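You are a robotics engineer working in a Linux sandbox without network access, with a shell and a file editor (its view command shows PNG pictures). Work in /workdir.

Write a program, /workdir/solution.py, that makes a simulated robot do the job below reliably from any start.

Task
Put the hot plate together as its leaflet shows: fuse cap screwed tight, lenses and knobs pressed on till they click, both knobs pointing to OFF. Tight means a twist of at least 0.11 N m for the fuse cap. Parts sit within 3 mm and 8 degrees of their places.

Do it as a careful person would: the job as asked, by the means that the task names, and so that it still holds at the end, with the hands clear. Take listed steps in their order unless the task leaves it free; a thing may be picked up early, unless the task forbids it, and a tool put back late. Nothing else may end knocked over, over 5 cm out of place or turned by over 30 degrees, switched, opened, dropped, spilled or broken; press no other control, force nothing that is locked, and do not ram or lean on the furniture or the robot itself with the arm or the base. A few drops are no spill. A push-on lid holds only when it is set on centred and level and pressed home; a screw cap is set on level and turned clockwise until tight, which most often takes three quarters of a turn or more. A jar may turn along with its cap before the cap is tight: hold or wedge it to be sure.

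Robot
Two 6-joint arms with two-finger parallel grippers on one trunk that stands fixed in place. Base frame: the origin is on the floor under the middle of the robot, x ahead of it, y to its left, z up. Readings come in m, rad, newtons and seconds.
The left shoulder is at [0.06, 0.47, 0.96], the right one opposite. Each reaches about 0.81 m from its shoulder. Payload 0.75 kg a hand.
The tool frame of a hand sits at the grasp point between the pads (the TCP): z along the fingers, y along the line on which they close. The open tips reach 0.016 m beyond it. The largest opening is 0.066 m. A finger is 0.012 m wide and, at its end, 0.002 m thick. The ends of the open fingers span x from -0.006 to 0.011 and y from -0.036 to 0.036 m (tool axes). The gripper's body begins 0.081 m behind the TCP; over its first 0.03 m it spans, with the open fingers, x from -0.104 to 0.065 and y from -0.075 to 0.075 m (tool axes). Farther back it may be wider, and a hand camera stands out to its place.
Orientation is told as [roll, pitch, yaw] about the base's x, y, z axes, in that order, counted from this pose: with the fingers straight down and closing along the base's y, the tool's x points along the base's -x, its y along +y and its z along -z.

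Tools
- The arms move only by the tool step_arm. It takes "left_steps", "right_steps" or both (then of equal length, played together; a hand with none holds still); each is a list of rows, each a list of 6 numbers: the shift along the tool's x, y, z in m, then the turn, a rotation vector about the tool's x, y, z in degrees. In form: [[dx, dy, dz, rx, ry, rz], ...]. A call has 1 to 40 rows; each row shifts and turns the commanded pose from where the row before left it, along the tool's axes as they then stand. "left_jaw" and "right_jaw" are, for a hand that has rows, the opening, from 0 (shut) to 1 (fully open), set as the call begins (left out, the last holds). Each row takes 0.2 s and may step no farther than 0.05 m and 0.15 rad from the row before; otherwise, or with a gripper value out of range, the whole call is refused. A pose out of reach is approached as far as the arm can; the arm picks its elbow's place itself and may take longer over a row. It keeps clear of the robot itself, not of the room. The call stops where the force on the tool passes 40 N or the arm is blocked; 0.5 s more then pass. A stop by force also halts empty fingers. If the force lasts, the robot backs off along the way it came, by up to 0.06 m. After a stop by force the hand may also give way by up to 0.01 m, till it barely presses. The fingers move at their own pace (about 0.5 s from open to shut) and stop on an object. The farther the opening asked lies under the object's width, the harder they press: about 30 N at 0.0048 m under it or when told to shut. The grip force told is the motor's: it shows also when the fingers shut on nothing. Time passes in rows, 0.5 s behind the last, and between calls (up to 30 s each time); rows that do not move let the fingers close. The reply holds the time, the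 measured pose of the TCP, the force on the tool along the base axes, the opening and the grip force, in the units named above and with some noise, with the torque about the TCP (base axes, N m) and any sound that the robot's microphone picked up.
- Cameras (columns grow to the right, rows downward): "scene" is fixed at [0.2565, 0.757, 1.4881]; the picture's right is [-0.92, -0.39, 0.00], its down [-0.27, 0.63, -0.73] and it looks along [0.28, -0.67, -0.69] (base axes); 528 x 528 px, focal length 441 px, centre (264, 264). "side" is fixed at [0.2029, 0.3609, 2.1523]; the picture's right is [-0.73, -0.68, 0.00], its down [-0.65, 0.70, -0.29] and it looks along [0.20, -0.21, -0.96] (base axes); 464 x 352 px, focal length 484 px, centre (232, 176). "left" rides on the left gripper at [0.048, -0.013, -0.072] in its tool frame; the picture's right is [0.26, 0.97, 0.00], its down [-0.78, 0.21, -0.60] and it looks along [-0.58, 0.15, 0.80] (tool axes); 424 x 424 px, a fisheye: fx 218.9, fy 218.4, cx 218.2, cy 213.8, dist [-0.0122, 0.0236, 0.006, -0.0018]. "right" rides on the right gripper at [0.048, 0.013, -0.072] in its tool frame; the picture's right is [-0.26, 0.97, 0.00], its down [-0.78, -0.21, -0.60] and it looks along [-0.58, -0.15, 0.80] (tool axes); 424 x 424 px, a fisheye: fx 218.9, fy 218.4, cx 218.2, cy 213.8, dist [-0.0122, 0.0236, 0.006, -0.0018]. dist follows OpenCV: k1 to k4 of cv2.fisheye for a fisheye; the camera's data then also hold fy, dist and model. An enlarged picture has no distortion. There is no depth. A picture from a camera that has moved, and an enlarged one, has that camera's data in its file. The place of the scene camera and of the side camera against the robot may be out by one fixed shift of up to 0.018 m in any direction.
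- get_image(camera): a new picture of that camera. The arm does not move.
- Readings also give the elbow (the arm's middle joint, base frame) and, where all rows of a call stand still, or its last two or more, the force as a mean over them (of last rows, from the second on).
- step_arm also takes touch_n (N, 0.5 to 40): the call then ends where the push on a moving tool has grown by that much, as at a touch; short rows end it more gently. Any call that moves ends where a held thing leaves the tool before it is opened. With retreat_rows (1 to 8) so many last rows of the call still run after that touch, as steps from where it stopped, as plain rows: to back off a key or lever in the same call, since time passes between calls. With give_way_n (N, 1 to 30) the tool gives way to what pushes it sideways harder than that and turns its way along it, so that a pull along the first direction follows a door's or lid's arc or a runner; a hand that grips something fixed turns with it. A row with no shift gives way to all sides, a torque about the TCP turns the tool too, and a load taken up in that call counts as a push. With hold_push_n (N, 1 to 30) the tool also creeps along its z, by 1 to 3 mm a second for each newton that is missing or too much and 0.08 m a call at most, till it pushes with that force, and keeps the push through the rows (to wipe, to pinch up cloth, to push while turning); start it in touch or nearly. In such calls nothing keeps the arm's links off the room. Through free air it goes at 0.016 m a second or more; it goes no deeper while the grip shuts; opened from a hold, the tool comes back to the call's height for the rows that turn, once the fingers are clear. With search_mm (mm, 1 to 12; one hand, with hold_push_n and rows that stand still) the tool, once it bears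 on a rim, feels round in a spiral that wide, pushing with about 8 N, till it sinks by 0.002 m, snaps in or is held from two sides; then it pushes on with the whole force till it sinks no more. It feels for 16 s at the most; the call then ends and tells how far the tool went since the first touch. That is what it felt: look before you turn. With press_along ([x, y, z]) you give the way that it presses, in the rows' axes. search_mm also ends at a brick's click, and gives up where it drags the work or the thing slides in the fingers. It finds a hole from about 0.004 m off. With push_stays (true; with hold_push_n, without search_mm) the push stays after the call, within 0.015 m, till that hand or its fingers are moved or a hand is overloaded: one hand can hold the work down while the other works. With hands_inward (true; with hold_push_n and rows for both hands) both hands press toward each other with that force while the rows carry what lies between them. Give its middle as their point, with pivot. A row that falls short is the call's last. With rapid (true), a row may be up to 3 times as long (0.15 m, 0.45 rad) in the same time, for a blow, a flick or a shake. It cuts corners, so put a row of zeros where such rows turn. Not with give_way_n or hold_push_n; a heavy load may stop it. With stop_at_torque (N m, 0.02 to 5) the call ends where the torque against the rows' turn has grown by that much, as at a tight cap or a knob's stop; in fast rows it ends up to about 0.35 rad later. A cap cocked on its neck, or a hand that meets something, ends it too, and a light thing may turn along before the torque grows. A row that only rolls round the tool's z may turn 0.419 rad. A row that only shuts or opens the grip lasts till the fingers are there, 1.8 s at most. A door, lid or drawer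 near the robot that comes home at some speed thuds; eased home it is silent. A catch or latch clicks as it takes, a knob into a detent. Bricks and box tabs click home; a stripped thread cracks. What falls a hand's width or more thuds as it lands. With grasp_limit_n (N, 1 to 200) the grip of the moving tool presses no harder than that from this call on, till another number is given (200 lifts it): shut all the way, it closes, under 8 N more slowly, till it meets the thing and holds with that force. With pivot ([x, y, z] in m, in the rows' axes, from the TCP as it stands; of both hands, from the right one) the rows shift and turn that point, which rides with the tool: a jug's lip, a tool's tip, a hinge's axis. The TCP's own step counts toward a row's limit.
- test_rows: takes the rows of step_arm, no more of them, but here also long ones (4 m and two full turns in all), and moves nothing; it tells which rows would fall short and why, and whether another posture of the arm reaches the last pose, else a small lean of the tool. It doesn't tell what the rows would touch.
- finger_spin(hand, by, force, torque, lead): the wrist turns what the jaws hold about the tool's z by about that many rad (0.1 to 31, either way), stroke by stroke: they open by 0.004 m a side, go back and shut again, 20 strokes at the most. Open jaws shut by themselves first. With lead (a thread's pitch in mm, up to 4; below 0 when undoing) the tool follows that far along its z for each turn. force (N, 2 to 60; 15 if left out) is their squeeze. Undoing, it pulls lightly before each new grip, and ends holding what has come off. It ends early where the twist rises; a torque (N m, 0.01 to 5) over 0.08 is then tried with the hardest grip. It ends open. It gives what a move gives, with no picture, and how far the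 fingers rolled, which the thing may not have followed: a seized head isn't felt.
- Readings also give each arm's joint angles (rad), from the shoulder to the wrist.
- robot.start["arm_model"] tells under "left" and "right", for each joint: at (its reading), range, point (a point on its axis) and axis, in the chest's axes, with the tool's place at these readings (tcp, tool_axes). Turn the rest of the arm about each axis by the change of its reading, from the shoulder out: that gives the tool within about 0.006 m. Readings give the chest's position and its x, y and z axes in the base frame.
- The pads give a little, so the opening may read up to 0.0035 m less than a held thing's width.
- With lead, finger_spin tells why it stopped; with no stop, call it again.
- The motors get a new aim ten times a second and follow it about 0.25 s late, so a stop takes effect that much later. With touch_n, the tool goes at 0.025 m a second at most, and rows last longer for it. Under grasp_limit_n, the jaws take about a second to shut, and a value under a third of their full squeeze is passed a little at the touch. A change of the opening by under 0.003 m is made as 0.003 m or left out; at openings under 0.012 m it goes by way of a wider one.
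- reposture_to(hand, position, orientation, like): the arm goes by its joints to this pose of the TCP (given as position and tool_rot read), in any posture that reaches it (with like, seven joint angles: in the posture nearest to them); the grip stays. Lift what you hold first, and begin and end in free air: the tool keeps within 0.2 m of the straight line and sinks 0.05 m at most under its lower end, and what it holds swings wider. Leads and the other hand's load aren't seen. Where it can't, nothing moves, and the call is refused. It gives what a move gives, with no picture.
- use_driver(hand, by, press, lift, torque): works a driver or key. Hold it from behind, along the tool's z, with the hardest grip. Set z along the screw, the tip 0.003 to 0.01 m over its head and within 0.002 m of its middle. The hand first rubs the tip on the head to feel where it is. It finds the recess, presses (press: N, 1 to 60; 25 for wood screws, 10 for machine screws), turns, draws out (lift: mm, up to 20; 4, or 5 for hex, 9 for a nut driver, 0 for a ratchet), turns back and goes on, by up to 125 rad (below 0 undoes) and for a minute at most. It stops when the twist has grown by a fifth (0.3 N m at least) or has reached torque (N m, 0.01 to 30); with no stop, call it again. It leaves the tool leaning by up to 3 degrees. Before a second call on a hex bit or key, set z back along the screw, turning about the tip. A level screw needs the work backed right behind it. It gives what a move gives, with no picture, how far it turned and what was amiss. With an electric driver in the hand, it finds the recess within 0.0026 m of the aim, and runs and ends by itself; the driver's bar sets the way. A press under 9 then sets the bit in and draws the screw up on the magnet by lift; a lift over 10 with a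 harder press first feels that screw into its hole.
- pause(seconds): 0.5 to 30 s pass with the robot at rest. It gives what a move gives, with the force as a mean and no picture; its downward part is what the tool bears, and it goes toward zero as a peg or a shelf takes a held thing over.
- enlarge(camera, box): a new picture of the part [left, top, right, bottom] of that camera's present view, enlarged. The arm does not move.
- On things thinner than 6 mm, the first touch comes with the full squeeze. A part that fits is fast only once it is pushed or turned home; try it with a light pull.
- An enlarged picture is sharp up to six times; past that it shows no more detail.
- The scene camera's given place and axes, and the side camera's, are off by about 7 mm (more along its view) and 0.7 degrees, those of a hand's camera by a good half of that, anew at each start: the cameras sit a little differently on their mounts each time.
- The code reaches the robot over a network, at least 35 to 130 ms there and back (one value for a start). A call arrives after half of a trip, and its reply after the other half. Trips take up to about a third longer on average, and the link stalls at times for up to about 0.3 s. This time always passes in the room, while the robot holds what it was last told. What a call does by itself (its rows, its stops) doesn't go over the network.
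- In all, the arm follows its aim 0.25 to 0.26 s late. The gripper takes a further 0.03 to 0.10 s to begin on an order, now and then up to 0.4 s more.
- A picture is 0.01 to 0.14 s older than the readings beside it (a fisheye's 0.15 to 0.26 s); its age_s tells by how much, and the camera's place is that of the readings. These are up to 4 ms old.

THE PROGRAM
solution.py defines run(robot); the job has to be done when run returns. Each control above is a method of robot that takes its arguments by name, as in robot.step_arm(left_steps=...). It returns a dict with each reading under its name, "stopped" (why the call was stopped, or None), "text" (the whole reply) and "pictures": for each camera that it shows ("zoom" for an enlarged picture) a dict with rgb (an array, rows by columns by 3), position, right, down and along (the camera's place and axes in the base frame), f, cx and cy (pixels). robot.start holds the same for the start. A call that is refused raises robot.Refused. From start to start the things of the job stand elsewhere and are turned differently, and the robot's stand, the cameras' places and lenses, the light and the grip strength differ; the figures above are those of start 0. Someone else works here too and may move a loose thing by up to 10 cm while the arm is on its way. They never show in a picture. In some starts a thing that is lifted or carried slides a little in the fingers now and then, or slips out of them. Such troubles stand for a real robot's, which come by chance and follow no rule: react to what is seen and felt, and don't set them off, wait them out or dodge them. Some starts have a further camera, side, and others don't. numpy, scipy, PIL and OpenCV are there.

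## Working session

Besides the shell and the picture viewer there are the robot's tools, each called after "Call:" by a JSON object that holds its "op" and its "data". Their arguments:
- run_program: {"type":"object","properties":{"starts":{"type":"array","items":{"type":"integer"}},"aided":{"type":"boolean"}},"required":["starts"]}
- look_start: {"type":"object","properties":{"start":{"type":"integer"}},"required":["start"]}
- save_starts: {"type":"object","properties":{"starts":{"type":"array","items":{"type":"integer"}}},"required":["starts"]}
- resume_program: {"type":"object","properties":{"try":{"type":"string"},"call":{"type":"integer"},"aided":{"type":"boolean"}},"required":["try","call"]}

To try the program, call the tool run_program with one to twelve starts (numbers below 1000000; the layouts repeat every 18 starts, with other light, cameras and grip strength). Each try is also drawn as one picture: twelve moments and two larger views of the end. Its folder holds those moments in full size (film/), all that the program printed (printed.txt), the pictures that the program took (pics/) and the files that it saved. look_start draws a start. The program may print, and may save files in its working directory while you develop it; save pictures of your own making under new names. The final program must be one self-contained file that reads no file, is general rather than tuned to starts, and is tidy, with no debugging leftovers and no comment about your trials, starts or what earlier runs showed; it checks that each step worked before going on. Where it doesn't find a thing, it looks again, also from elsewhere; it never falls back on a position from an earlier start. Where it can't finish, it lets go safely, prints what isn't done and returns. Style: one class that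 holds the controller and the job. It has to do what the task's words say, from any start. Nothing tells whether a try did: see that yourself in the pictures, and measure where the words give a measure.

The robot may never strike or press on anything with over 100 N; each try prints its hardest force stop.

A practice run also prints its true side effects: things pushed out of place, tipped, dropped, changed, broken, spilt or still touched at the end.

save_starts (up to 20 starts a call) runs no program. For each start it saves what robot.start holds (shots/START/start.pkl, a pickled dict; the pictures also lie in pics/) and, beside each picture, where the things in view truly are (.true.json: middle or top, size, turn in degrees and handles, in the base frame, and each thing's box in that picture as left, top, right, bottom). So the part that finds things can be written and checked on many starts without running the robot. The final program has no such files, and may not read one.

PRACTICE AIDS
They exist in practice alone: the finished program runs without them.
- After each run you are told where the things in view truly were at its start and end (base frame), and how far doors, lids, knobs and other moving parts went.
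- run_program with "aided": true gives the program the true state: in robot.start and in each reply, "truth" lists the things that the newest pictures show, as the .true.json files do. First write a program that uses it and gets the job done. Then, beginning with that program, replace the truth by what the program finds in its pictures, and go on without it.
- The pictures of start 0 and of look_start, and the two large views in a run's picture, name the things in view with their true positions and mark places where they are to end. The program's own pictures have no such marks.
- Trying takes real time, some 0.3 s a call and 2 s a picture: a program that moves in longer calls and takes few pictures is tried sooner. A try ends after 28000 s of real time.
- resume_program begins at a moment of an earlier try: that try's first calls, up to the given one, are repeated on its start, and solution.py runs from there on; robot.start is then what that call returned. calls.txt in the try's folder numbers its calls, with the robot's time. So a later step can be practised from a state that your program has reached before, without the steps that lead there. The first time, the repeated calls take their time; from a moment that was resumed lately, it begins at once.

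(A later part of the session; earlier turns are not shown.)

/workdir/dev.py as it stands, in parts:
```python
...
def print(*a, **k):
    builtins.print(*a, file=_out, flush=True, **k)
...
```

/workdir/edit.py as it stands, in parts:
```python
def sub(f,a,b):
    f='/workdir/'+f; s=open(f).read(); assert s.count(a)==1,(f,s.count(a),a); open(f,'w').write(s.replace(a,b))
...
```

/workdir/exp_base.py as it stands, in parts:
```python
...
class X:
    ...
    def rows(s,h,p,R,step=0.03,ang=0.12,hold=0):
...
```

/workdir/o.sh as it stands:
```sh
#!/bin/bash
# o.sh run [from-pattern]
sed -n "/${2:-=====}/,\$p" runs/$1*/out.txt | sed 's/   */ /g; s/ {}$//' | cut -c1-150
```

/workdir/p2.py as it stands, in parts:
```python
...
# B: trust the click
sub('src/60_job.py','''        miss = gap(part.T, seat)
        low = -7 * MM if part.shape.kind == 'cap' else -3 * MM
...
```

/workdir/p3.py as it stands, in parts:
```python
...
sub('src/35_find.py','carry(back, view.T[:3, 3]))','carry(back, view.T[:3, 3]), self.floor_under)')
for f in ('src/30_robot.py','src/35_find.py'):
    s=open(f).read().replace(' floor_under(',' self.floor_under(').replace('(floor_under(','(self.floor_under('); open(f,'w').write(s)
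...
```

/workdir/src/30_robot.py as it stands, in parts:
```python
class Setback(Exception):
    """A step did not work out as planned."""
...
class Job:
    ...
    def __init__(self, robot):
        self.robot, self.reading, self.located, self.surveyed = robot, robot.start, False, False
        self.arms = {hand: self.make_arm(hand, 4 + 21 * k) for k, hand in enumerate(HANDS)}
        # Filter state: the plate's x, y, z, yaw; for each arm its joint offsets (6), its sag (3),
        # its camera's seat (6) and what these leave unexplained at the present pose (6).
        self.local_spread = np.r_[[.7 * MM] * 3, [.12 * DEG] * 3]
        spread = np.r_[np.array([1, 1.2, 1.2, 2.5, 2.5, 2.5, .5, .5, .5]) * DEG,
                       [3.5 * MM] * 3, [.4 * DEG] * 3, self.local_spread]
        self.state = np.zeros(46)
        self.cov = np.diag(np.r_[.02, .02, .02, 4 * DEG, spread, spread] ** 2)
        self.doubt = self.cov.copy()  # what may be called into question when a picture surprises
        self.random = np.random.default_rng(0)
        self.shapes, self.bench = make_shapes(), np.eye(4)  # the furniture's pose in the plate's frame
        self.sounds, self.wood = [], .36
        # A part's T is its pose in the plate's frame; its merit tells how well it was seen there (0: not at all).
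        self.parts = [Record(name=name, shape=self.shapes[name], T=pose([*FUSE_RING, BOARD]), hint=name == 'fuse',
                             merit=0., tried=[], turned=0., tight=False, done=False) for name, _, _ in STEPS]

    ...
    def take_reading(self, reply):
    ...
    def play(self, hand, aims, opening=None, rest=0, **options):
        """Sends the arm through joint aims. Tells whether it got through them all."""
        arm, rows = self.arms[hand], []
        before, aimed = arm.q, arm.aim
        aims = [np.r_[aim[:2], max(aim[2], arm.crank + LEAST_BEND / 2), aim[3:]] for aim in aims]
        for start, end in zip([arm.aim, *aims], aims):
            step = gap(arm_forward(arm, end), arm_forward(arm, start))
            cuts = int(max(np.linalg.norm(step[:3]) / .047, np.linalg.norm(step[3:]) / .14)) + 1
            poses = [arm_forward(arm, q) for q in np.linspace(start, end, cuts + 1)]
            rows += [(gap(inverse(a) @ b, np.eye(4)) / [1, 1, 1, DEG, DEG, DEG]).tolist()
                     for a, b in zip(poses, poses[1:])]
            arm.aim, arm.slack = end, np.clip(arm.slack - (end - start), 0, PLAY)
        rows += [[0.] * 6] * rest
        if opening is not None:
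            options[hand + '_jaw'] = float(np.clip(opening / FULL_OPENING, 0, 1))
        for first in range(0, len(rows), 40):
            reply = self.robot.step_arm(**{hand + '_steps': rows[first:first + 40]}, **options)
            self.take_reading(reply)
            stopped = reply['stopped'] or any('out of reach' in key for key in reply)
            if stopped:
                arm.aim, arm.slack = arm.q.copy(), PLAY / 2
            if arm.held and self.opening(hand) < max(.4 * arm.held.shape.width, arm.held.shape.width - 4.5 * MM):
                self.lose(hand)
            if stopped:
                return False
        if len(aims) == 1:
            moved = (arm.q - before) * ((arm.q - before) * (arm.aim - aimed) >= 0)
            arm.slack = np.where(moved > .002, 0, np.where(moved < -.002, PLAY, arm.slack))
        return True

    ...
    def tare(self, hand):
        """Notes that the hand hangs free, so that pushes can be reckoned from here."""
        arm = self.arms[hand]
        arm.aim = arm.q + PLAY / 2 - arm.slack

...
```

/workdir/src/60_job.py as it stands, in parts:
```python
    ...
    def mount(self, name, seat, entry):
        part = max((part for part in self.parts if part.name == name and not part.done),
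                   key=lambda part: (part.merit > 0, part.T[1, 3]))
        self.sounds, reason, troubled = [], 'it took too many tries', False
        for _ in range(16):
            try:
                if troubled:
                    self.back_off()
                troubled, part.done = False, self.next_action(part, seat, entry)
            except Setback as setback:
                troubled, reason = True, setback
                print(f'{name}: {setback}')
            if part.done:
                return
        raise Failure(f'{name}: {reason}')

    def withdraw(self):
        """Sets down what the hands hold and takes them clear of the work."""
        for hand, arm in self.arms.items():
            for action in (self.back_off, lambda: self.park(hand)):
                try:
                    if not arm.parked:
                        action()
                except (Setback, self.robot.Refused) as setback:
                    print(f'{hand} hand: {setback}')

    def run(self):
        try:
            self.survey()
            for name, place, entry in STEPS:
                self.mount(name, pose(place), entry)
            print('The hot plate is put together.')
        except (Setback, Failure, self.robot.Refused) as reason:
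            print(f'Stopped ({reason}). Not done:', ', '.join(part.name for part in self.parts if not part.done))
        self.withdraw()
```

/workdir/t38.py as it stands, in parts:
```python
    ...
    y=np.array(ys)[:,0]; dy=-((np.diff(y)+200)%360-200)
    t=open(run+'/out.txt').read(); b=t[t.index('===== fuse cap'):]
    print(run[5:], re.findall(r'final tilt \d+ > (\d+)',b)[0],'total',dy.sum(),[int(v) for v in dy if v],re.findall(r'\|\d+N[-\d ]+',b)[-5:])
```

View /workdir/tmp/a.png

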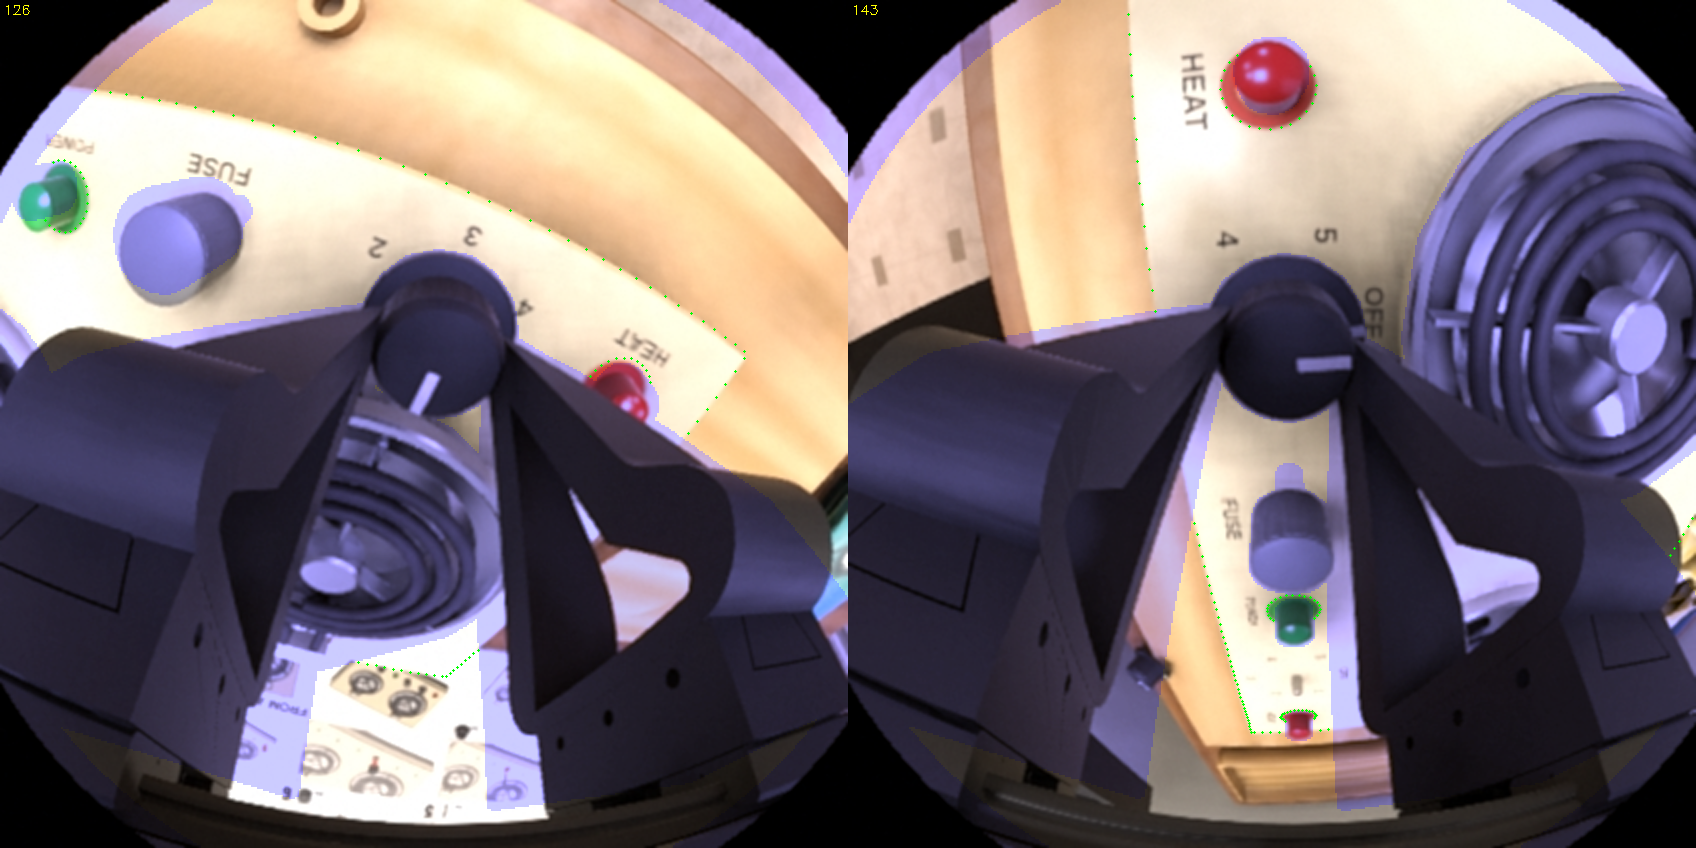

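```bash
cd /workdir; grep -H -E "^(large|small|fuse|red|green|knob|left|right|Stopped)[a-z ]*[:(]" runs/02[2-9]*/out.txt runs/030*/out.txt | sed 's#runs/##; s#/out.txt##' | cut -c1-130
```

```text
022_start20:large element: it slipped out of the fingers
022_start20:fuse cap: the fingers missed it
022_start20:fuse cap: the fingers missed it
022_start20:fuse cap: the fingers missed it
022_start20:fuse cap: the fingers missed it
022_start20:fuse cap: the fingers missed it
022_start20:fuse cap: something is in the way of the fingers
022_start20:red lens: it is not where it was
022_start20:red lens: it lies otherwise than was thought
022_start20:red lens: it lies otherwise than was thought
022_start20:green lens: it is not where it was
022_start20:green lens: it lies otherwise than was thought
022_start20:green lens: no hand can take it as it lies
022_start20:green lens: no hand can take it as it lies
022_start20:green lens: no hand can take it as it lies
022_start20:green lens: no hand can take it as it lies
022_start20:green lens: no hand can take it as it lies
022_start20:green lens: no hand can take it as it lies
022_start20:green lens: no hand can take it as it lies
022_start20:green lens: no hand can take it as it lies
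022_start20:green lens: no hand can take it as it lies
022_start20:green lens: no hand can take it as it lies
022_start20:green lens: no hand can take it as it lies
022_start20:green lens: no hand can take it as it lies
022_start20:green lens: no hand can take it as it lies
022_start20:green lens: no hand can take it as it lies
022_start20:Stopped (green lens: no hand can take it as it lies). Not done: green lens, red lens, knob, knob
022_start27:knob: it lies otherwise than was thought
023_start40:red lens: something is in the way of the fingers
023_start40:knob: the hand does not get to its place
023_start50:small bowl: it lies otherwise than was thought
023_start50:small bowl: it is not where it was
023_start50:green lens: the arm was stopped on its way
023_start50:green lens: the arm was stopped on its way
023_start50:green lens: the arm was stopped on its way
023_start50:green lens: the arm was stopped on its way
023_start50:green lens: the arm was stopped on its way
023_start50:green lens: the arm was stopped on its way
023_start50:green lens: the arm was stopped on its way
023_start50:green lens: it slipped out of the fingers
023_start50:green lens: the hand does not get to its place
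023_start50:Stopped (green lens: the hand does not get to its place). Not done: green lens, red lens, knob, knob
023_start53:red lens: no hand can take it as it lies
023_start53:red lens: no hand can take it as it lies
023_start53:red lens: no hand can take it as it lies
023_start53:red lens: no hand can take it as it lies
023_start53:red lens: no hand can take it as it lies
023_start53:red lens: no hand can take it as it lies
023_start53:red lens: no hand can take it as it lies
023_start53:red lens: no hand can take it as it lies
023_start53:red lens: no hand can take it as it lies
023_start53:red lens: no hand can take it as it lies
023_start53:red lens: no hand can take it as it lies
023_start53:red lens: no hand can take it as it lies
023_start53:red lens: no hand can take it as it lies
023_start53:red lens: no hand can take it as it lies
023_start53:red lens: no hand can take it as it lies
023_start53:red lens: no hand can take it as it lies
023_start53:Stopped (red lens: no hand can take it as it lies). Not done: red lens, knob, knob
024_start50:small element: it slipped out of the fingers
024_start50:fuse: it lies otherwise than was thought
024_start50:fuse cap: the fingers slid off it
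024_start50:red lens: the hand does not get to its place
024_start50:red lens: the hand does not get to its place
024_start50:green lens: it is not where it was
024_start50:green lens: no hand can take it as it lies
024_start50:green lens: no hand can take it as it lies
024_start50:green lens: no hand can take it as it lies
024_start50:green lens: no hand can take it as it lies
024_start50:green lens: no hand can take it as it lies
024_start50:green lens: no hand can take it as it lies
024_start50:green lens: no hand can take it as it lies
024_start50:green lens: no hand can take it as it lies
024_start50:green lens: no hand can take it as it lies
024_start50:green lens: no hand can take it as it lies
024_start50:green lens: no hand can take it as it lies
024_start50:green lens: no hand can take it as it lies
024_start50:green lens: no hand can take it as it lies
024_start50:green lens: no hand can take it as it lies
024_start50:green lens: no hand can take it as it lies
024_start50:Stopped (green lens: no hand can take it as it lies). Not done: green lens, red lens, knob, knob
024_start53:fuse cap: it lies otherwise than was thought
024_start53:fuse cap: it lies otherwise than was thought
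024_start53:fuse cap: it lies otherwise than was thought
024_start53:fuse cap: it lies otherwise than was thought
024_start53:fuse cap: it lies otherwise than was thought
024_start53:fuse cap: it lies otherwise than was thought
024_start53:fuse cap: it lies otherwise than was thought
024_start53:fuse cap: it lies otherwise than was thought
024_start53:fuse cap: it lies otherwise than was thought
024_start53:fuse cap: it is not where it was
024_start53:fuse cap: it lies otherwise than was thought
024_start53:fuse cap: it lies otherwise than was thought
024_start53:fuse cap: it lies otherwise than was thought
024_start53:fuse cap: it lies otherwise than was thought
024_start53:fuse cap: it lies otherwise than was thought
024_start53:Stopped (fuse cap: it lies otherwise than was thought). Not done: fuse cap, red lens, green lens, red lens, knob, knob
024_start54:green lens: the hand does not get to its place
024_start54:knob: it is not where it was
024_start56:large bowl: it lies otherwise than was thought
024_start56:large element: the arm was stopped on its way
024_start56:large element: the arm was stopped on its way
024_start56:large element: it is not where it was
024_start56:Stopped (the large element was not found). Not done: large element, small element, fuse, fuse cap, red lens, green len
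025_start50:red lens: the arm was stopped on its way
025_start50:red lens: the arm was stopped on its way
025_start50:red lens: the arm was stopped on its way
025_start50:red lens: something is in the way of the fingers
025_start50:red lens: the arm was stopped on its way
025_start50:red lens: the arm was stopped on its way
025_start53:large element: it lies otherwise than was thought
025_start53:small element: it slipped out of the fingers
025_start53:red lens: the arm was stopped on its way
025_start53:red lens: the arm was stopped on its way
025_start53:red lens: the arm was stopped on its way
025_start53:red lens: the arm was stopped on its way
025_start53:red lens: the arm was stopped on its way
025_start53:red lens: the arm was stopped on its way
025_start53:red lens: the arm was stopped on its way
025_start53:red lens: the arm was stopped on its way
025_start53:red lens: the arm was stopped on its way
025_start53:red lens: the arm was stopped on its way
025_start53:red lens: the arm was stopped on its way
025_start53:red lens: the arm was stopped on its way
025_start53:red lens: the arm was stopped on its way
025_start53:red lens: the arm was stopped on its way
025_start53:red lens: the arm was stopped on its way
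025_start53:red lens: the arm was stopped on its way
025_start53:Stopped (red lens: the arm was stopped on its way). Not done: red lens, knob, knob
025_start56:fuse cap: something is in the way of the fingers
025_start56:red lens: it lies otherwise than was thought
025_start56:knob: it is not where it was
025_start56:Stopped (the knob was not found). Not done: knob
025_start57:fuse cap: it lies otherwise than was thought
025_start65:fuse cap: it lies otherwise than was thought
025_start65:red lens: it lies otherwise than was thought
025_start65:green lens: it lies otherwise than was thought
025_start65:red lens: it lies otherwise than was thought
025_start65:knob: it lies otherwise than was thought
027_start53:fuse cap: it lies otherwise than was thought
027_start58:large element: something is in the way of the fingers
027_start58:red lens: it is not where it was
027_start58:red lens: it cannot be set in as it is held
028_start72:small bowl: it is not where it was
028_start72:green lens: it lies otherwise than was thought
028_start72:red lens: the hand does not get to its place
028_start72:red lens: it lies otherwise than was thought
028_start72:red lens: it lies otherwise than was thought
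028_start74:fuse cap: something is in the way of the fingers
028_start74:red lens: it lies otherwise than was thought
028_start75:small bowl: it slipped out of the fingers
028_start77:fuse cap: it lies otherwise than was thought
028_start79:fuse cap: something is in the way of the fingers
028_start86:large bowl: it lies otherwise than was thought
028_start86:red lens: something is in the way of the fingers
028_start87:small bowl: it is not where it was
028_start87:small bowl: it is not where it was
029_start103:large bowl: it lies otherwise than was thought
029_start106:large bowl: it is not where it was
029_start107:small element: the hand does not get to its place
029_start107:green lens: it lies otherwise than was thought
029_start107:knob: it is not where it was
029_start91:red lens: it lies otherwise than was thought
029_start96:fuse: it cannot be set in as it is held
029_start96:red lens: it is not where it was
029_start98:small bowl: it lies otherwise than was thought
029_start99:fuse cap: it lies otherwise than was thought
030_start108:red lens: it is not where it was
030_start110:red lens: it lies otherwise than was thought
030_start119:knob: it does not go in
```

Call:
{"op": "run_program", "data": {"starts": [113,114,115,116,117,118,120,122,123,125]}}

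```text
start 113: the program ran to its end; ended at 910 s after 655 calls; force stops 0; side effects: none; picture: runs/031_start113/film.png
truly, at the start (base frame, m): large chrome bowl middle [0.38, 0.32, 0.768], turned -90.0 degrees; large heating element middle [0.558, 0.32, 0.77], turned -90.0 degrees; small chrome bowl middle [0.361, -0.317, 0.768], turned -167.0 degrees; small heating element middle [0.558, -0.31, 0.77], turned -90.0 degrees; cartridge fuse middle [0.327, 0.025, 0.776], turned -90.0 degrees; control knob middle [0.31, 0.207, 0.763], turned -173.0 degrees; control knob middle [0.304, -0.118, 0.763], turned -39.0 degrees; red lamp lens middle [0.296, -0.002, 0.76], turned 154.0 degrees; red lamp lens middle [0.347, 0.09, 0.76], turned 64.0 degrees; green lamp lens middle [0.488, -0.387, 0.76], turned -88.0 degrees; fuse cap middle [0.327, -0.045, 0.764], turned -90.0 degrees; hot plate middle [0.512, 0.005, 0.788], turned -90.0 degrees; hot plate parts board middle [0.475, 0.005, 0.755], turned -90.0 degrees; scouring salt tub middle [0.655, -0.45, 0.773], turned -90.0 degrees
truly, at the end (base frame, m): large chrome bowl middle [0.525, 0.1, 0.806], turned -80.0 degrees; large heating element middle [0.541, 0.1, 0.814], turned -90.0 degrees; small chrome bowl middle [0.524, -0.1, 0.806], turned 174.0 degrees; small heating element middle [0.54, -0.099, 0.814], turned -90.0 degrees; control knob middle [0.411, 0.101, 0.823], turned -89.0 degrees; control knob middle [0.411, -0.099, 0.823], turned -91.0 degrees; red lamp lens middle [0.411, -0.163, 0.82], turned 134.0 degrees; red lamp lens middle [0.411, 0.165, 0.82], turned 23.0 degrees; green lamp lens middle [0.411, -0.031, 0.82], turned -47.0 degrees; fuse cap middle [0.411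, 0.027, 0.824], turned 171.0 degrees; folded teal t-shirt middle [0.485, 0.535, 0.771], turned -89.0 degrees; bamboo tray middle [0.45, -0.57, 0.755], turned -90.0 degrees; folded teal t-shirt middle [0.495, 0.539, 0.75], turned -91.0 degrees; scouring salt tub middle [0.655, -0.45, 0.773], turned -90.0 degrees; palm brush middle [0.655, -0.52, 0.771], turned -90.0 degrees; pan wax tin middle [0.655, -0.595, 0.758], turned -90.0 degrees

start 114: the program ran to its end; ended at 825 s after 631 calls; force stops 0; side effects: none; picture: runs/031_start114/film.png
truly, at the start (base frame, m): large chrome bowl middle [0.48, 0.37, 0.768], turned -90.0 degrees; large heating element middle [0.658, 0.37, 0.77], turned -90.0 degrees; small chrome bowl middle [0.48, -0.26, 0.768], turned -90.0 degrees; small heating element middle [0.658, -0.26, 0.77], turned -90.0 degrees; cartridge fuse middle [0.427, 0.075, 0.776], turned -90.0 degrees; control knob middle [0.429, 0.25, 0.763], turned -65.0 degrees; control knob middle [0.429, -0.14, 0.763], turned -130.0 degrees; red lamp lens middle [0.397, -0.087, 0.76], turned 148.0 degrees; red lamp lens middle [0.401, 0.035, 0.76], turned 114.0 degrees; green lamp lens middle [0.598, -0.174, 0.76], turned 177.0 degrees; fuse cap middle [0.42, -0.017, 0.764], turned 75.0 degrees; hot plate middle [0.612, 0.055, 0.788], turned -90.0 degrees; hot plate parts board middle [0.575, 0.055, 0.755], turned -90.0 degrees
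truly, at the end (base frame, m): large chrome bowl middle [0.622, 0.15, 0.806], turned -61.0 degrees; large heating element middle [0.64, 0.152, 0.814], turned -91.0 degrees; small chrome bowl middle [0.623, -0.048, 0.806], turned -178.0 degrees; small heating element middle [0.639, -0.048, 0.814], turned -91.0 degrees; control knob middle [0.511, 0.152, 0.823], turned -92.0 degrees; control knob middle [0.51, -0.048, 0.823], turned -88.0 degrees; red lamp lens middle [0.51, -0.112, 0.82], turned 138.0 degrees; red lamp lens middle [0.511, 0.216, 0.82], turned 135.0 degrees; green lamp lens middle [0.51, 0.02, 0.82], turned 168.0 degrees; fuse cap middle [0.51, 0.078, 0.824], turned -5.0 degrees; bamboo tray middle [0.55, -0.52, 0.755], turned -90.0 degrees; folded teal t-shirt middle [0.585, 0.586, 0.771], turned -89.0 degrees; folded teal t-shirt middle [0.595, 0.59, 0.75], turned -91.0 degrees

start 115: the program ran to its end; ended at 804 s after 568 calls; force stops 0; side effects: none; picture: runs/031_start115/film.png
truly, at the start (base frame, m): large chrome bowl middle [0.38, 0.32, 0.768], turned -90.0 degrees; large heating element middle [0.558, 0.32, 0.77], turned -90.0 degrees; small chrome bowl middle [0.38, -0.31, 0.768], turned -90.0 degrees; small heating element middle [0.554, -0.309, 0.77], turned 121.0 degrees; cartridge fuse middle [0.327, 0.025, 0.776], turned -90.0 degrees; control knob middle [0.329, 0.2, 0.763], turned -65.0 degrees; control knob middle [0.311, -0.15, 0.763], turned 156.0 degrees; red lamp lens middle [0.316, 0.116, 0.76], turned 96.0 degrees; red lamp lens middle [0.297, -0.218, 0.76], turned 24.0 degrees; green lamp lens middle [0.307, -0.097, 0.76], turned -106.0 degrees; fuse cap middle [0.301, -0.012, 0.764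], turned -91.0 degrees; hot plate middle [0.512, 0.005, 0.788], turned -90.0 degrees; hot plate parts board middle [0.475, 0.005, 0.755], turned -90.0 degrees
truly, at the end (base frame, m): large chrome bowl middle [0.522, 0.101, 0.806], turned -71.0 degrees; large heating element middle [0.54, 0.102, 0.814], turned -91.0 degrees; small chrome bowl middle [0.522, -0.098, 0.806], turned -61.0 degrees; small heating element middle [0.538, -0.099, 0.814], turned -89.0 degrees; control knob middle [0.411, 0.103, 0.823], turned -90.0 degrees; control knob middle [0.409, -0.097, 0.823], turned -92.0 degrees; red lamp lens middle [0.411, 0.167, 0.82], turned 104.0 degrees; red lamp lens middle [0.409, -0.161, 0.82], turned 13.0 degrees; green lamp lens middle [0.41, -0.029, 0.82], turned -118.0 degrees; fuse cap middle [0.41, 0.029, 0.824], turned -169.0 degrees; folded teal t-shirt middle [0.485, 0.536, 0.771], turned -89.0 degrees; bamboo tray middle [0.45, -0.57, 0.755], turned -90.0 degrees; folded teal t-shirt middle [0.495, 0.54, 0.75], turned -91.0 degrees; scouring salt tub middle [0.655, -0.45, 0.773], turned -90.0 degrees; palm brush middle [0.655, -0.52, 0.771], turned -90.0 degrees; pan wax tin middle [0.655, -0.595, 0.758], turned -90.0 degrees

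start 116: the program ran to its end; ended at 865 s after 651 calls; force stops 0; side effects: none; picture: runs/031_start116/film.png
truly, at the start (base frame, m): large chrome bowl middle [0.38, 0.27, 0.768], turned -90.0 degrees; large heating element middle [0.558, 0.27, 0.77], turned -90.0 degrees; small chrome bowl middle [0.38, -0.36, 0.768], turned -90.0 degrees; small heating element middle [0.558, -0.36, 0.77], turned -90.0 degrees; cartridge fuse middle [0.327, -0.025, 0.776], turned -90.0 degrees; control knob middle [0.32, 0.139, 0.763], turned 176.0 degrees; control knob middle [0.297, -0.24, 0.763], turned -20.0 degrees; red lamp lens middle [0.337, -0.076, 0.76], turned 64.0 degrees; red lamp lens middle [0.333, 0.046, 0.76], turned -132.0 degrees; green lamp lens middle [0.345, -0.187, 0.76], turned 49.0 degrees; fuse cap middle [0.326, -0.124, 0.764], turned -79.0 degrees; hot plate middle [0.512, -0.045, 0.788], turned -90.0 degrees; hot plate parts board middle [0.475, -0.045, 0.755], turned -90.0 degrees
truly, at the end (base frame, m): large chrome bowl middle [0.523, 0.05, 0.806], turned -141.0 degrees; large heating element middle [0.54, 0.052, 0.814], turned -90.0 degrees; small chrome bowl middle [0.523, -0.148, 0.806], turned -90.0 degrees; small heating element middle [0.539, -0.149, 0.814], turned -91.0 degrees; control knob middle [0.41, 0.051, 0.823], turned -88.0 degrees; control knob middle [0.411, -0.149, 0.823], turned -89.0 degrees; red lamp lens middle [0.411, -0.213, 0.82], turned 83.0 degrees; red lamp lens middle [0.41, 0.115, 0.82], turned 175.0 degrees; green lamp lens middle [0.411, -0.081, 0.82], turned 97.0 degrees; fuse cap middle [0.411, -0.023, 0.825], turned -96.0 degrees; folded teal t-shirt middle [0.485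, 0.485, 0.771], turned -89.0 degrees; folded teal t-shirt middle [0.495, 0.489, 0.75], turned -91.0 degrees; bamboo tray middle [0.45, -0.62, 0.755], turned -90.0 degrees; scouring salt tub middle [0.655, -0.5, 0.773], turned -90.0 degrees; palm brush middle [0.655, -0.57, 0.771], turned -90.0 degrees

start 117: the program ran to its end; ended at 813 s after 576 calls; force stops 0; side effects: none; picture: runs/031_start117/film.png
truly, at the start (base frame, m): large chrome bowl middle [0.38, 0.37, 0.768], turned -90.0 degrees; large heating element middle [0.558, 0.37, 0.77], turned -90.0 degrees; small chrome bowl middle [0.379, -0.282, 0.768], turned 120.0 degrees; small heating element middle [0.558, -0.26, 0.77], turned -90.0 degrees; cartridge fuse middle [0.327, 0.075, 0.776], turned -90.0 degrees; control knob middle [0.304, 0.155, 0.763], turned -80.0 degrees; control knob middle [0.307, -0.126, 0.763], turned 87.0 degrees; red lamp lens middle [0.3, 0.099, 0.76], turned -77.0 degrees; red lamp lens middle [0.351, 0.15, 0.76], turned 171.0 degrees; green lamp lens middle [0.327, -0.07, 0.76], turned -90.0 degrees; fuse cap middle [0.343, 0.019, 0.764], turned 32.0 degrees; hot plate middle [0.512, 0.055, 0.788], turned -90.0 degrees; hot plate parts board middle [0.475, 0.055, 0.755], turned -90.0 degrees
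truly, at the end (base frame, m): large chrome bowl middle [0.523, 0.151, 0.806], turned -121.0 degrees; large heating element middle [0.54, 0.152, 0.814], turned -90.0 degrees; small chrome bowl middle [0.522, -0.049, 0.806], turned 75.0 degrees; small heating element middle [0.539, -0.05, 0.814], turned -90.0 degrees; control knob middle [0.411, 0.152, 0.823], turned -89.0 degrees; control knob middle [0.41, -0.048, 0.823], turned -91.0 degrees; red lamp lens middle [0.41, -0.112, 0.82], turned -78.0 degrees; red lamp lens middle [0.411, 0.216, 0.82], turned 130.0 degrees; green lamp lens middle [0.411, 0.02, 0.82], turned -81.0 degrees; fuse cap middle [0.411, 0.078, 0.824], turned -146.0 degrees; bamboo tray middle [0.45, -0.52, 0.755], turned -90.0 degrees; folded teal t-shirt middle [0.485, 0.585, 0.771], turned -89.0 degrees; folded teal t-shirt middle [0.495, 0.589, 0.75], turned -91.0 degrees; palm brush middle [0.655, -0.47, 0.771], turned -90.0 degrees; scouring salt tub middle [0.655, -0.4, 0.773], turned -90.0 degrees; pan wax tin middle [0.655, -0.545, 0.758], turned -90.0 degrees

start 118: the program ran to its end; ended at 728 s after 553 calls; force stops 0; side effects: none; picture: runs/031_start118/film.png
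truly, at the start (base frame, m): large chrome bowl middle [0.38, 0.32, 0.768], turned -90.0 degrees; large heating element middle [0.558, 0.32, 0.77], turned -90.0 degrees; small chrome bowl middle [0.38, -0.31, 0.768], turned -90.0 degrees; small heating element middle [0.558, -0.31, 0.77], turned -90.0 degrees; cartridge fuse middle [0.327, 0.025, 0.776], turned -90.0 degrees; control knob middle [0.284, 0.2, 0.758], turned -90.0 degrees; control knob middle [0.309, -0.206, 0.763], turned 102.0 degrees; red lamp lens middle [0.299, 0.08, 0.76], turned -104.0 degrees; red lamp lens middle [0.338, 0.212, 0.76], turned -107.0 degrees; green lamp lens middle [0.314, -0.106, 0.76], turned -85.0 degrees; fuse cap middle [0.315, -0.054, 0.764], turned 167.0 degrees; hot plate middle [0.512, 0.005, 0.788], turned -90.0 degrees; hot plate parts board middle [0.475, 0.005, 0.755], turned -90.0 degrees; folded teal t-shirt middle [0.485, 0.535, 0.771], turned -89.0 degrees; folded teal t-shirt middle [0.495, 0.539, 0.75], turned -91.0 degrees; hot plate leaflet middle [0.817, 0.203, 0.873], turned -103.0 degrees
truly, at the end (base frame, m): large chrome bowl middle [0.523, 0.1, 0.806], turned -129.0 degrees; large heating element middle [0.541, 0.101, 0.814], turned -90.0 degrees; small chrome bowl middle [0.523, -0.098, 0.806], turned -120.0 degrees; small heating element middle [0.541, -0.099, 0.814], turned -90.0 degrees; control knob middle [0.411, 0.101, 0.823], turned -90.0 degrees; control knob middle [0.411, -0.099, 0.823], turned -95.0 degrees; red lamp lens middle [0.411, -0.163, 0.82], turned -133.0 degrees; red lamp lens middle [0.411, 0.165, 0.82], turned -112.0 degrees; green lamp lens middle [0.411, -0.031, 0.82], turned -95.0 degrees; fuse cap middle [0.411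, 0.027, 0.824], turned 87.0 degrees; folded teal t-shirt middle [0.485, 0.535, 0.771], turned -89.0 degrees; bamboo tray middle [0.45, -0.57, 0.755], turned -90.0 degrees; folded teal t-shirt middle [0.495, 0.539, 0.75], turned -91.0 degrees; scouring salt tub middle [0.655, -0.45, 0.773], turned -90.0 degrees; palm brush middle [0.655, -0.52, 0.771], turned -90.0 degrees; pan wax tin middle [0.655, -0.595, 0.758], turned -90.0 degrees

start 120: the program ran to its end; ended at 869 s after 640 calls; force stops 0; side effects: none; picture: runs/031_start120/film.png
truly, at the start (base frame, m): large chrome bowl middle [0.43, 0.27, 0.768], turned -90.0 degrees; large heating element middle [0.608, 0.27, 0.77], turned -90.0 degrees; small chrome bowl middle [0.451, -0.413, 0.768], turned 91.0 degrees; small heating element middle [0.608, -0.36, 0.77], turned -90.0 degrees; cartridge fuse middle [0.377, -0.025, 0.776], turned -90.0 degrees; control knob middle [0.379, 0.15, 0.763], turned -65.0 degrees; control knob middle [0.355, -0.276, 0.763], turned -115.0 degrees; red lamp lens middle [0.336, -0.13, 0.748], turned 35.0 degrees; red lamp lens middle [0.386, 0.093, 0.76], turned -98.0 degrees; green lamp lens middle [0.351, 0.009, 0.76], turned -125.0 degrees; fuse cap middle [0.53, -0.275, 0.764], turned -90.0 degrees; hot plate middle [0.562, -0.045, 0.788], turned -90.0 degrees; hot plate parts board middle [0.525, -0.045, 0.755], turned -90.0 degrees
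truly, at the end (base frame, m): large chrome bowl middle [0.571, 0.048, 0.806], turned -148.0 degrees; large heating element middle [0.586, 0.05, 0.814], turned -89.0 degrees; small chrome bowl middle [0.572, -0.152, 0.806], turned 141.0 degrees; small heating element middle [0.588, -0.152, 0.814], turned -88.0 degrees; control knob middle [0.457, 0.048, 0.823], turned -89.0 degrees; control knob middle [0.46, -0.152, 0.823], turned -91.0 degrees; red lamp lens middle [0.461, -0.216, 0.82], turned 67.0 degrees; red lamp lens middle [0.457, 0.112, 0.82], turned -137.0 degrees; green lamp lens middle [0.459, -0.084, 0.82], turned -134.0 degrees; fuse cap middle [0.458, -0.026, 0.824], turned 150.0 degrees; folded teal t-shirt middle [0.535, 0.485, 0.771], turned -89.0 degrees; folded teal t-shirt middle [0.545, 0.489, 0.75], turned -91.0 degrees; bamboo tray middle [0.5, -0.62, 0.755], turned -90.0 degrees; scouring salt tub middle [0.705, -0.5, 0.773], turned -90.0 degrees

start 122: the program ran to its end; ended at 981 s after 696 calls; force stops 0; side effects: none; picture: runs/031_start122/film.png
truly, at the start (base frame, m): large chrome bowl middle [0.43, 0.32, 0.768], turned -90.0 degrees; large heating element middle [0.608, 0.32, 0.77], turned -90.0 degrees; small chrome bowl middle [0.425, -0.33, 0.768], turned -179.0 degrees; small heating element middle [0.62, -0.295, 0.77], turned -177.0 degrees; cartridge fuse middle [0.377, 0.025, 0.776], turned -90.0 degrees; control knob middle [0.391, 0.2, 0.763], turned -11.0 degrees; control knob middle [0.363, -0.214, 0.763], turned 4.0 degrees; red lamp lens middle [0.389, -0.006, 0.76], turned -151.0 degrees; red lamp lens middle [0.324, -0.117, 0.748], turned -28.0 degrees; green lamp lens middle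 [0.328, -0.325, 0.748], turned 162.0 degrees; fuse cap middle [0.396, -0.151, 0.764], turned -105.0 degrees; hot plate middle [0.562, 0.005, 0.788], turned -90.0 degrees; hot plate parts board middle [0.525, 0.005, 0.755], turned -90.0 degrees
truly, at the end (base frame, m): large chrome bowl middle [0.572, 0.101, 0.806], turned -90.0 degrees; large heating element middle [0.589, 0.102, 0.814], turned -90.0 degrees; small chrome bowl middle [0.572, -0.099, 0.806], turned -119.0 degrees; small heating element middle [0.589, -0.1, 0.814], turned -89.0 degrees; control knob middle [0.461, 0.102, 0.823], turned -90.0 degrees; control knob middle [0.46, -0.098, 0.823], turned -92.0 degrees; red lamp lens middle [0.461, 0.166, 0.82], turned -173.0 degrees; red lamp lens middle [0.46, -0.162, 0.82], turned -116.0 degrees; green lamp lens middle [0.46, -0.03, 0.82], turned -173.0 degrees; fuse cap middle [0.46, 0.028, 0.824], turned -164.0 degrees; folded teal t-shirt middle [0.535, 0.535, 0.771], turned -89.0 degrees; bamboo tray middle [0.5, -0.57, 0.755], turned -90.0 degrees; folded teal t-shirt middle [0.545, 0.539, 0.75], turned -91.0 degrees; scouring salt tub middle [0.705, -0.45, 0.773], turned -90.0 degrees

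start 123: the program ran to its end; ended at 884 s after 587 calls; force stops 0; side effects: none; picture: runs/031_start123/film.png
truly, at the start (base frame, m): large chrome bowl middle [0.43, 0.27, 0.768], turned -90.0 degrees; large heating element middle [0.608, 0.27, 0.77], turned -90.0 degrees; small chrome bowl middle [0.409, -0.361, 0.768], turned -165.0 degrees; small heating element middle [0.608, -0.37, 0.77], turned 17.0 degrees; cartridge fuse middle [0.377, -0.025, 0.776], turned -90.0 degrees; control knob middle [0.379, 0.15, 0.763], turned -65.0 degrees; control knob middle [0.379, -0.24, 0.763], turned -130.0 degrees; red lamp lens middle [0.368, -0.187, 0.76], turned -164.0 degrees; red lamp lens middle [0.356, 0.066, 0.76], turned 29.0 degrees; green lamp lens middle [0.335, -0.151, 0.748], turned 24.0 degrees; fuse cap middle [0.368, -0.07, 0.764], turned -40.0 degrees; hot plate middle [0.562, -0.045, 0.788], turned -90.0 degrees; hot plate parts board middle [0.525, -0.045, 0.755], turned -90.0 degrees
truly, at the end (base frame, m): large chrome bowl middle [0.572, 0.049, 0.806], turned -62.0 degrees; large heating element middle [0.589, 0.05, 0.814], turned -89.0 degrees; small chrome bowl middle [0.572, -0.15, 0.806], turned -125.0 degrees; small heating element middle [0.589, -0.15, 0.814], turned -90.0 degrees; control knob middle [0.46, 0.05, 0.823], turned -89.0 degrees; control knob middle [0.461, -0.15, 0.823], turned -90.0 degrees; red lamp lens middle [0.461, -0.214, 0.82], turned -176.0 degrees; red lamp lens middle [0.459, 0.114, 0.82], turned -8.0 degrees; green lamp lens middle [0.46, -0.082, 0.82], turned 75.0 degrees; fuse cap middle [0.46, -0.024, 0.824], turned -139.0 degrees; folded teal t-shirt middle [0.535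, 0.485, 0.771], turned -89.0 degrees; folded teal t-shirt middle [0.545, 0.489, 0.75], turned -91.0 degrees; bamboo tray middle [0.5, -0.62, 0.755], turned -90.0 degrees; scouring salt tub middle [0.705, -0.5, 0.773], turned -90.0 degrees

start 125: the program ran to its end; ended at 876 s after 642 calls; force stops 0; side effects: none; picture: runs/031_start125/film.png
truly, at the start (base frame, m): large chrome bowl middle [0.38, 0.27, 0.768], turned -90.0 degrees; large heating element middle [0.558, 0.27, 0.77], turned -90.0 degrees; small chrome bowl middle [0.38, -0.36, 0.768], turned -90.0 degrees; small heating element middle [0.55, -0.375, 0.77], turned 117.0 degrees; cartridge fuse middle [0.327, -0.025, 0.776], turned -90.0 degrees; control knob middle [0.329, 0.15, 0.763], turned -65.0 degrees; control knob middle [0.311, -0.245, 0.763], turned 127.0 degrees; red lamp lens middle [0.286, -0.014, 0.748], turned 0.0 degrees; red lamp lens middle [0.3, 0.019, 0.76], turned 167.0 degrees; green lamp lens middle [0.297, -0.05, 0.76], turned 57.0 degrees; fuse cap middle [0.302, -0.189, 0.764], turned 76.0 degrees; hot plate middle [0.512, -0.045, 0.788], turned -90.0 degrees; hot plate parts board middle [0.475, -0.045, 0.755], turned -90.0 degrees
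truly, at the end (base frame, m): large chrome bowl middle [0.522, 0.05, 0.806], turned -60.0 degrees; large heating element middle [0.538, 0.051, 0.814], turned -90.0 degrees; small chrome bowl middle [0.522, -0.151, 0.806], turned -79.0 degrees; small heating element middle [0.539, -0.151, 0.814], turned -89.0 degrees; control knob middle [0.409, 0.049, 0.823], turned -88.0 degrees; control knob middle [0.41, -0.151, 0.823], turned -89.0 degrees; red lamp lens middle [0.411, -0.215, 0.82], turned -46.0 degrees; red lamp lens middle [0.408, 0.113, 0.82], turned 177.0 degrees; green lamp lens middle [0.41, -0.083, 0.82], turned 38.0 degrees; fuse cap middle [0.409, -0.025, 0.824], turned -12.0 degrees; folded teal t-shirt middle [0.485, 0.485, 0.771], turned -89.0 degrees; folded teal t-shirt middle [0.495, 0.489, 0.75], turned -91.0 degrees; bamboo tray middle [0.45, -0.62, 0.755], turned -90.0 degrees; scouring salt tub middle [0.655, -0.5, 0.773], turned -90.0 degrees; palm brush middle [0.655, -0.57, 0.771], turned -90.0 degrees
```

```bash
cd /workdir; for r in runs/031*; do echo "## $r" $(grep -E "^[a-zS][a-zA-Z ]*[:(]|STOP|Traceback|put together|search|find_plate" $r/out.txt | cut -c1-70 | tr '\n' ';'); python3 - $r <<'E'
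import re,sys
t=open(sys.argv[1]+'/out.txt').read(); print('    ',''.join(re.findall(r'\|\d+N[-\d ]+',t)[-4:]), 'seats', re.findall(r'seat #\d+ s\S+ \S+ \S+ \S+ \S+ \S+ (\S+)',t)[-3:], 'unsnapped presses', t.count('pressed False'))
E
done; ./o.sh 031_start118 "===== knob" | tail -14
```

```text
## runs/031_start113 find_plate 0 True; search small bowl;The hot plate is put together.;
     |22N -5 5 0 5 |22N -3 1 35 |22N 24 |26N 37   seats ['-20.2', '0.3', '-1.0'] unsnapped presses 0
## runs/031_start114 find_plate 0 True;knob: it is not where it was; search knob;The hot plate is put together.;
     |22N 0 -9 -6 2 |22N 7 -4 -3 1    |22N -2 -5 13    |22N 21   seats ['-9.9', '-2.1', '2.4'] unsnapped presses 0
## runs/031_start115 find_plate 0 True;fuse cap: it lies otherwise than was thought;The hot plate is put together.;
     |22N 6 -3 -1 4 |22N -1 -9 10 16 |22N 20 |30N 25   seats ['-10.0', '0.6', '-0.0'] unsnapped presses 0
## runs/031_start116 find_plate 0 True;small element: it is not where it was; search small element;The hot plate is put together.;
     |22N 4 7 1 4 |22N 29 |22N 25 |27N 32   seats ['20.4', '1.6', '0.2'] unsnapped presses 1
## runs/031_start117 find_plate 0 True;The hot plate is put together.;
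     |22N 4 9 5 6 |22N 23    |22N 25 |30N 23   seats ['0.5', '1.8', '-0.7'] unsnapped presses 0
## runs/031_start118 find_plate 0 True;The hot plate is put together.;
     |22N -3 4 1 3 |22N 3 -0 2 3 |22N 4 5 23 |22N 29   seats ['-29.8', '-0.4', '-3.1'] unsnapped presses 0
## runs/031_start120 find_plate 0 True;The hot plate is put together.;
     |22N 5 -2 -1 4 |22N 5 0 26 |22N 24 |26N 26   seats ['30.2', '0.6', '-1.9'] unsnapped presses 0
## runs/031_start122 find_plate 0 True;large bowl: it lies otherwise than was thought;The hot plate is put together.;
     |22N 2 -7 -2 -10 |22N -1 -8 1 41 |22N 31  |200N 11   seats ['7.1', '0.9', '-1.9'] unsnapped presses 2
## runs/031_start123 find_plate 0 True;red lens: it is not where it was; search red lens;The hot plate is put together.;
     |22N 1 -6 -2 15 |22N 11 11 19 |22N 14 |30N 27   seats ['-9.6', '0.8', '0.1'] unsnapped presses 0
## runs/031_start125 find_plate 0 True;The hot plate is put together.;
     |22N -8 -1 9 10 |22N 1 0 8 26 |22N 13 |30N 15   seats ['-48.3', '2.1', '-0.2'] unsnapped presses 0
===== knob t 668 call 380
 hop right cost 0.6 final tilt 5 > 5
 best #121 knob True s0.77 m3.05 [-203. -209. -59.] tilt 0 -0.5 0.7 -0.1
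 taken #122 s0.75 26.4 24.1
 grip #124 s0.82 -0.6 1.0 -4.0 3.9 0.6 2.1
 grip #126 s0.78 -0.4 0.3 -0.4 -0.2 -0.2 0.5
 lowered 0.6 0.7 10.8 F 13.8
 lowered 0.8 1.2 10.6 F 21.1
 grip #128 s0.77 0.2 -0.5 -0.0 -1.8 0.0 0.0
 lowered 0.5 0.4 1.7 F 8.7
 pressed True n 4 drift [-0.5 -0. -1.1] F 15.9 ['snap']
 seat #130 s0.67 -0.0 -0.1 0.9 0.9 0.1 -3.1 ['snap']
The hot plate is put together.
peak MB 235 cpu 126
```

```bash
cd /workdir; python3 - <<'E'
from edit import *
sub('src/30_robot.py', """            reply = self.robot.step_arm(**{hand + '_steps': rows[first:first + 40]}, **options)
            self.take_reading(reply)
""", """            try:
                reply = self.robot.step_arm(**{hand + '_steps': rows[first:first + 40]}, **options)
            except self.robot.Refused as refusal:
                self.tare(hand)
                raise Setback(f'a move was refused ({refusal})') from refusal
            self.take_reading(reply)
""")
sub('src/60_job.py', "except (Setback, self.robot.Refused) as setback:", "except Setback as setback:")
sub('src/60_job.py', """        except (Setback, Failure, self.robot.Refused) as reason:
""", """        except Exception as reason:  # whatever went wrong, the hands have to let go and get clear
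""")
sub('src/30_robot.py', """        # A part's T is its pose in the plate's frame; its merit tells how well it was seen there (0: not at all).
""", """        # A part's T is its pose in the plate's frame; its merit tells how well it was seen there (0: not at all).
        # With hint, T is the first place to look for it: for the fuse, the ring on the parts board.
""")
E
./build.sh; python3 lint.py; awk 'length>120{print FILENAME": "FNR": "length}' solution.py; grep -n "open(\|pickle\|truth\|print(" solution.py; sed -n '/def withdraw/,$p' solution.py; cp solution.py tmp/final_a.py
```

```text
unused def __init__
kw once default
kw once borderValue
kw once indexing
kw once rcond
undefined set()
1730:                print(f'{name}: {setback}')
1743:                    print(f'{hand} hand: {setback}')
1750:            print('The hot plate is put together.')
1752:            print(f'Stopped ({reason}). Not done:', ', '.join(part.name for part in self.parts if not part.done))
    def withdraw(self):
        """Sets down what the hands hold and takes them clear of the work."""
        for hand, arm in self.arms.items():
            for action in (self.back_off, lambda: self.park(hand)):
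                try:
                    if not arm.parked:
                        action()
                except Setback as setback:
                    print(f'{hand} hand: {setback}')

    def run(self):
        try:
            self.survey()
            for name, place, entry in STEPS:
                self.mount(name, pose(place), entry)
            print('The hot plate is put together.')
        except Exception as reason:  # whatever went wrong, the hands have to let go and get clear
            print(f'Stopped ({reason}). Not done:', ', '.join(part.name for part in self.parts if not part.done))
        self.withdraw()


def run(robot):
    Job(robot).run()
```

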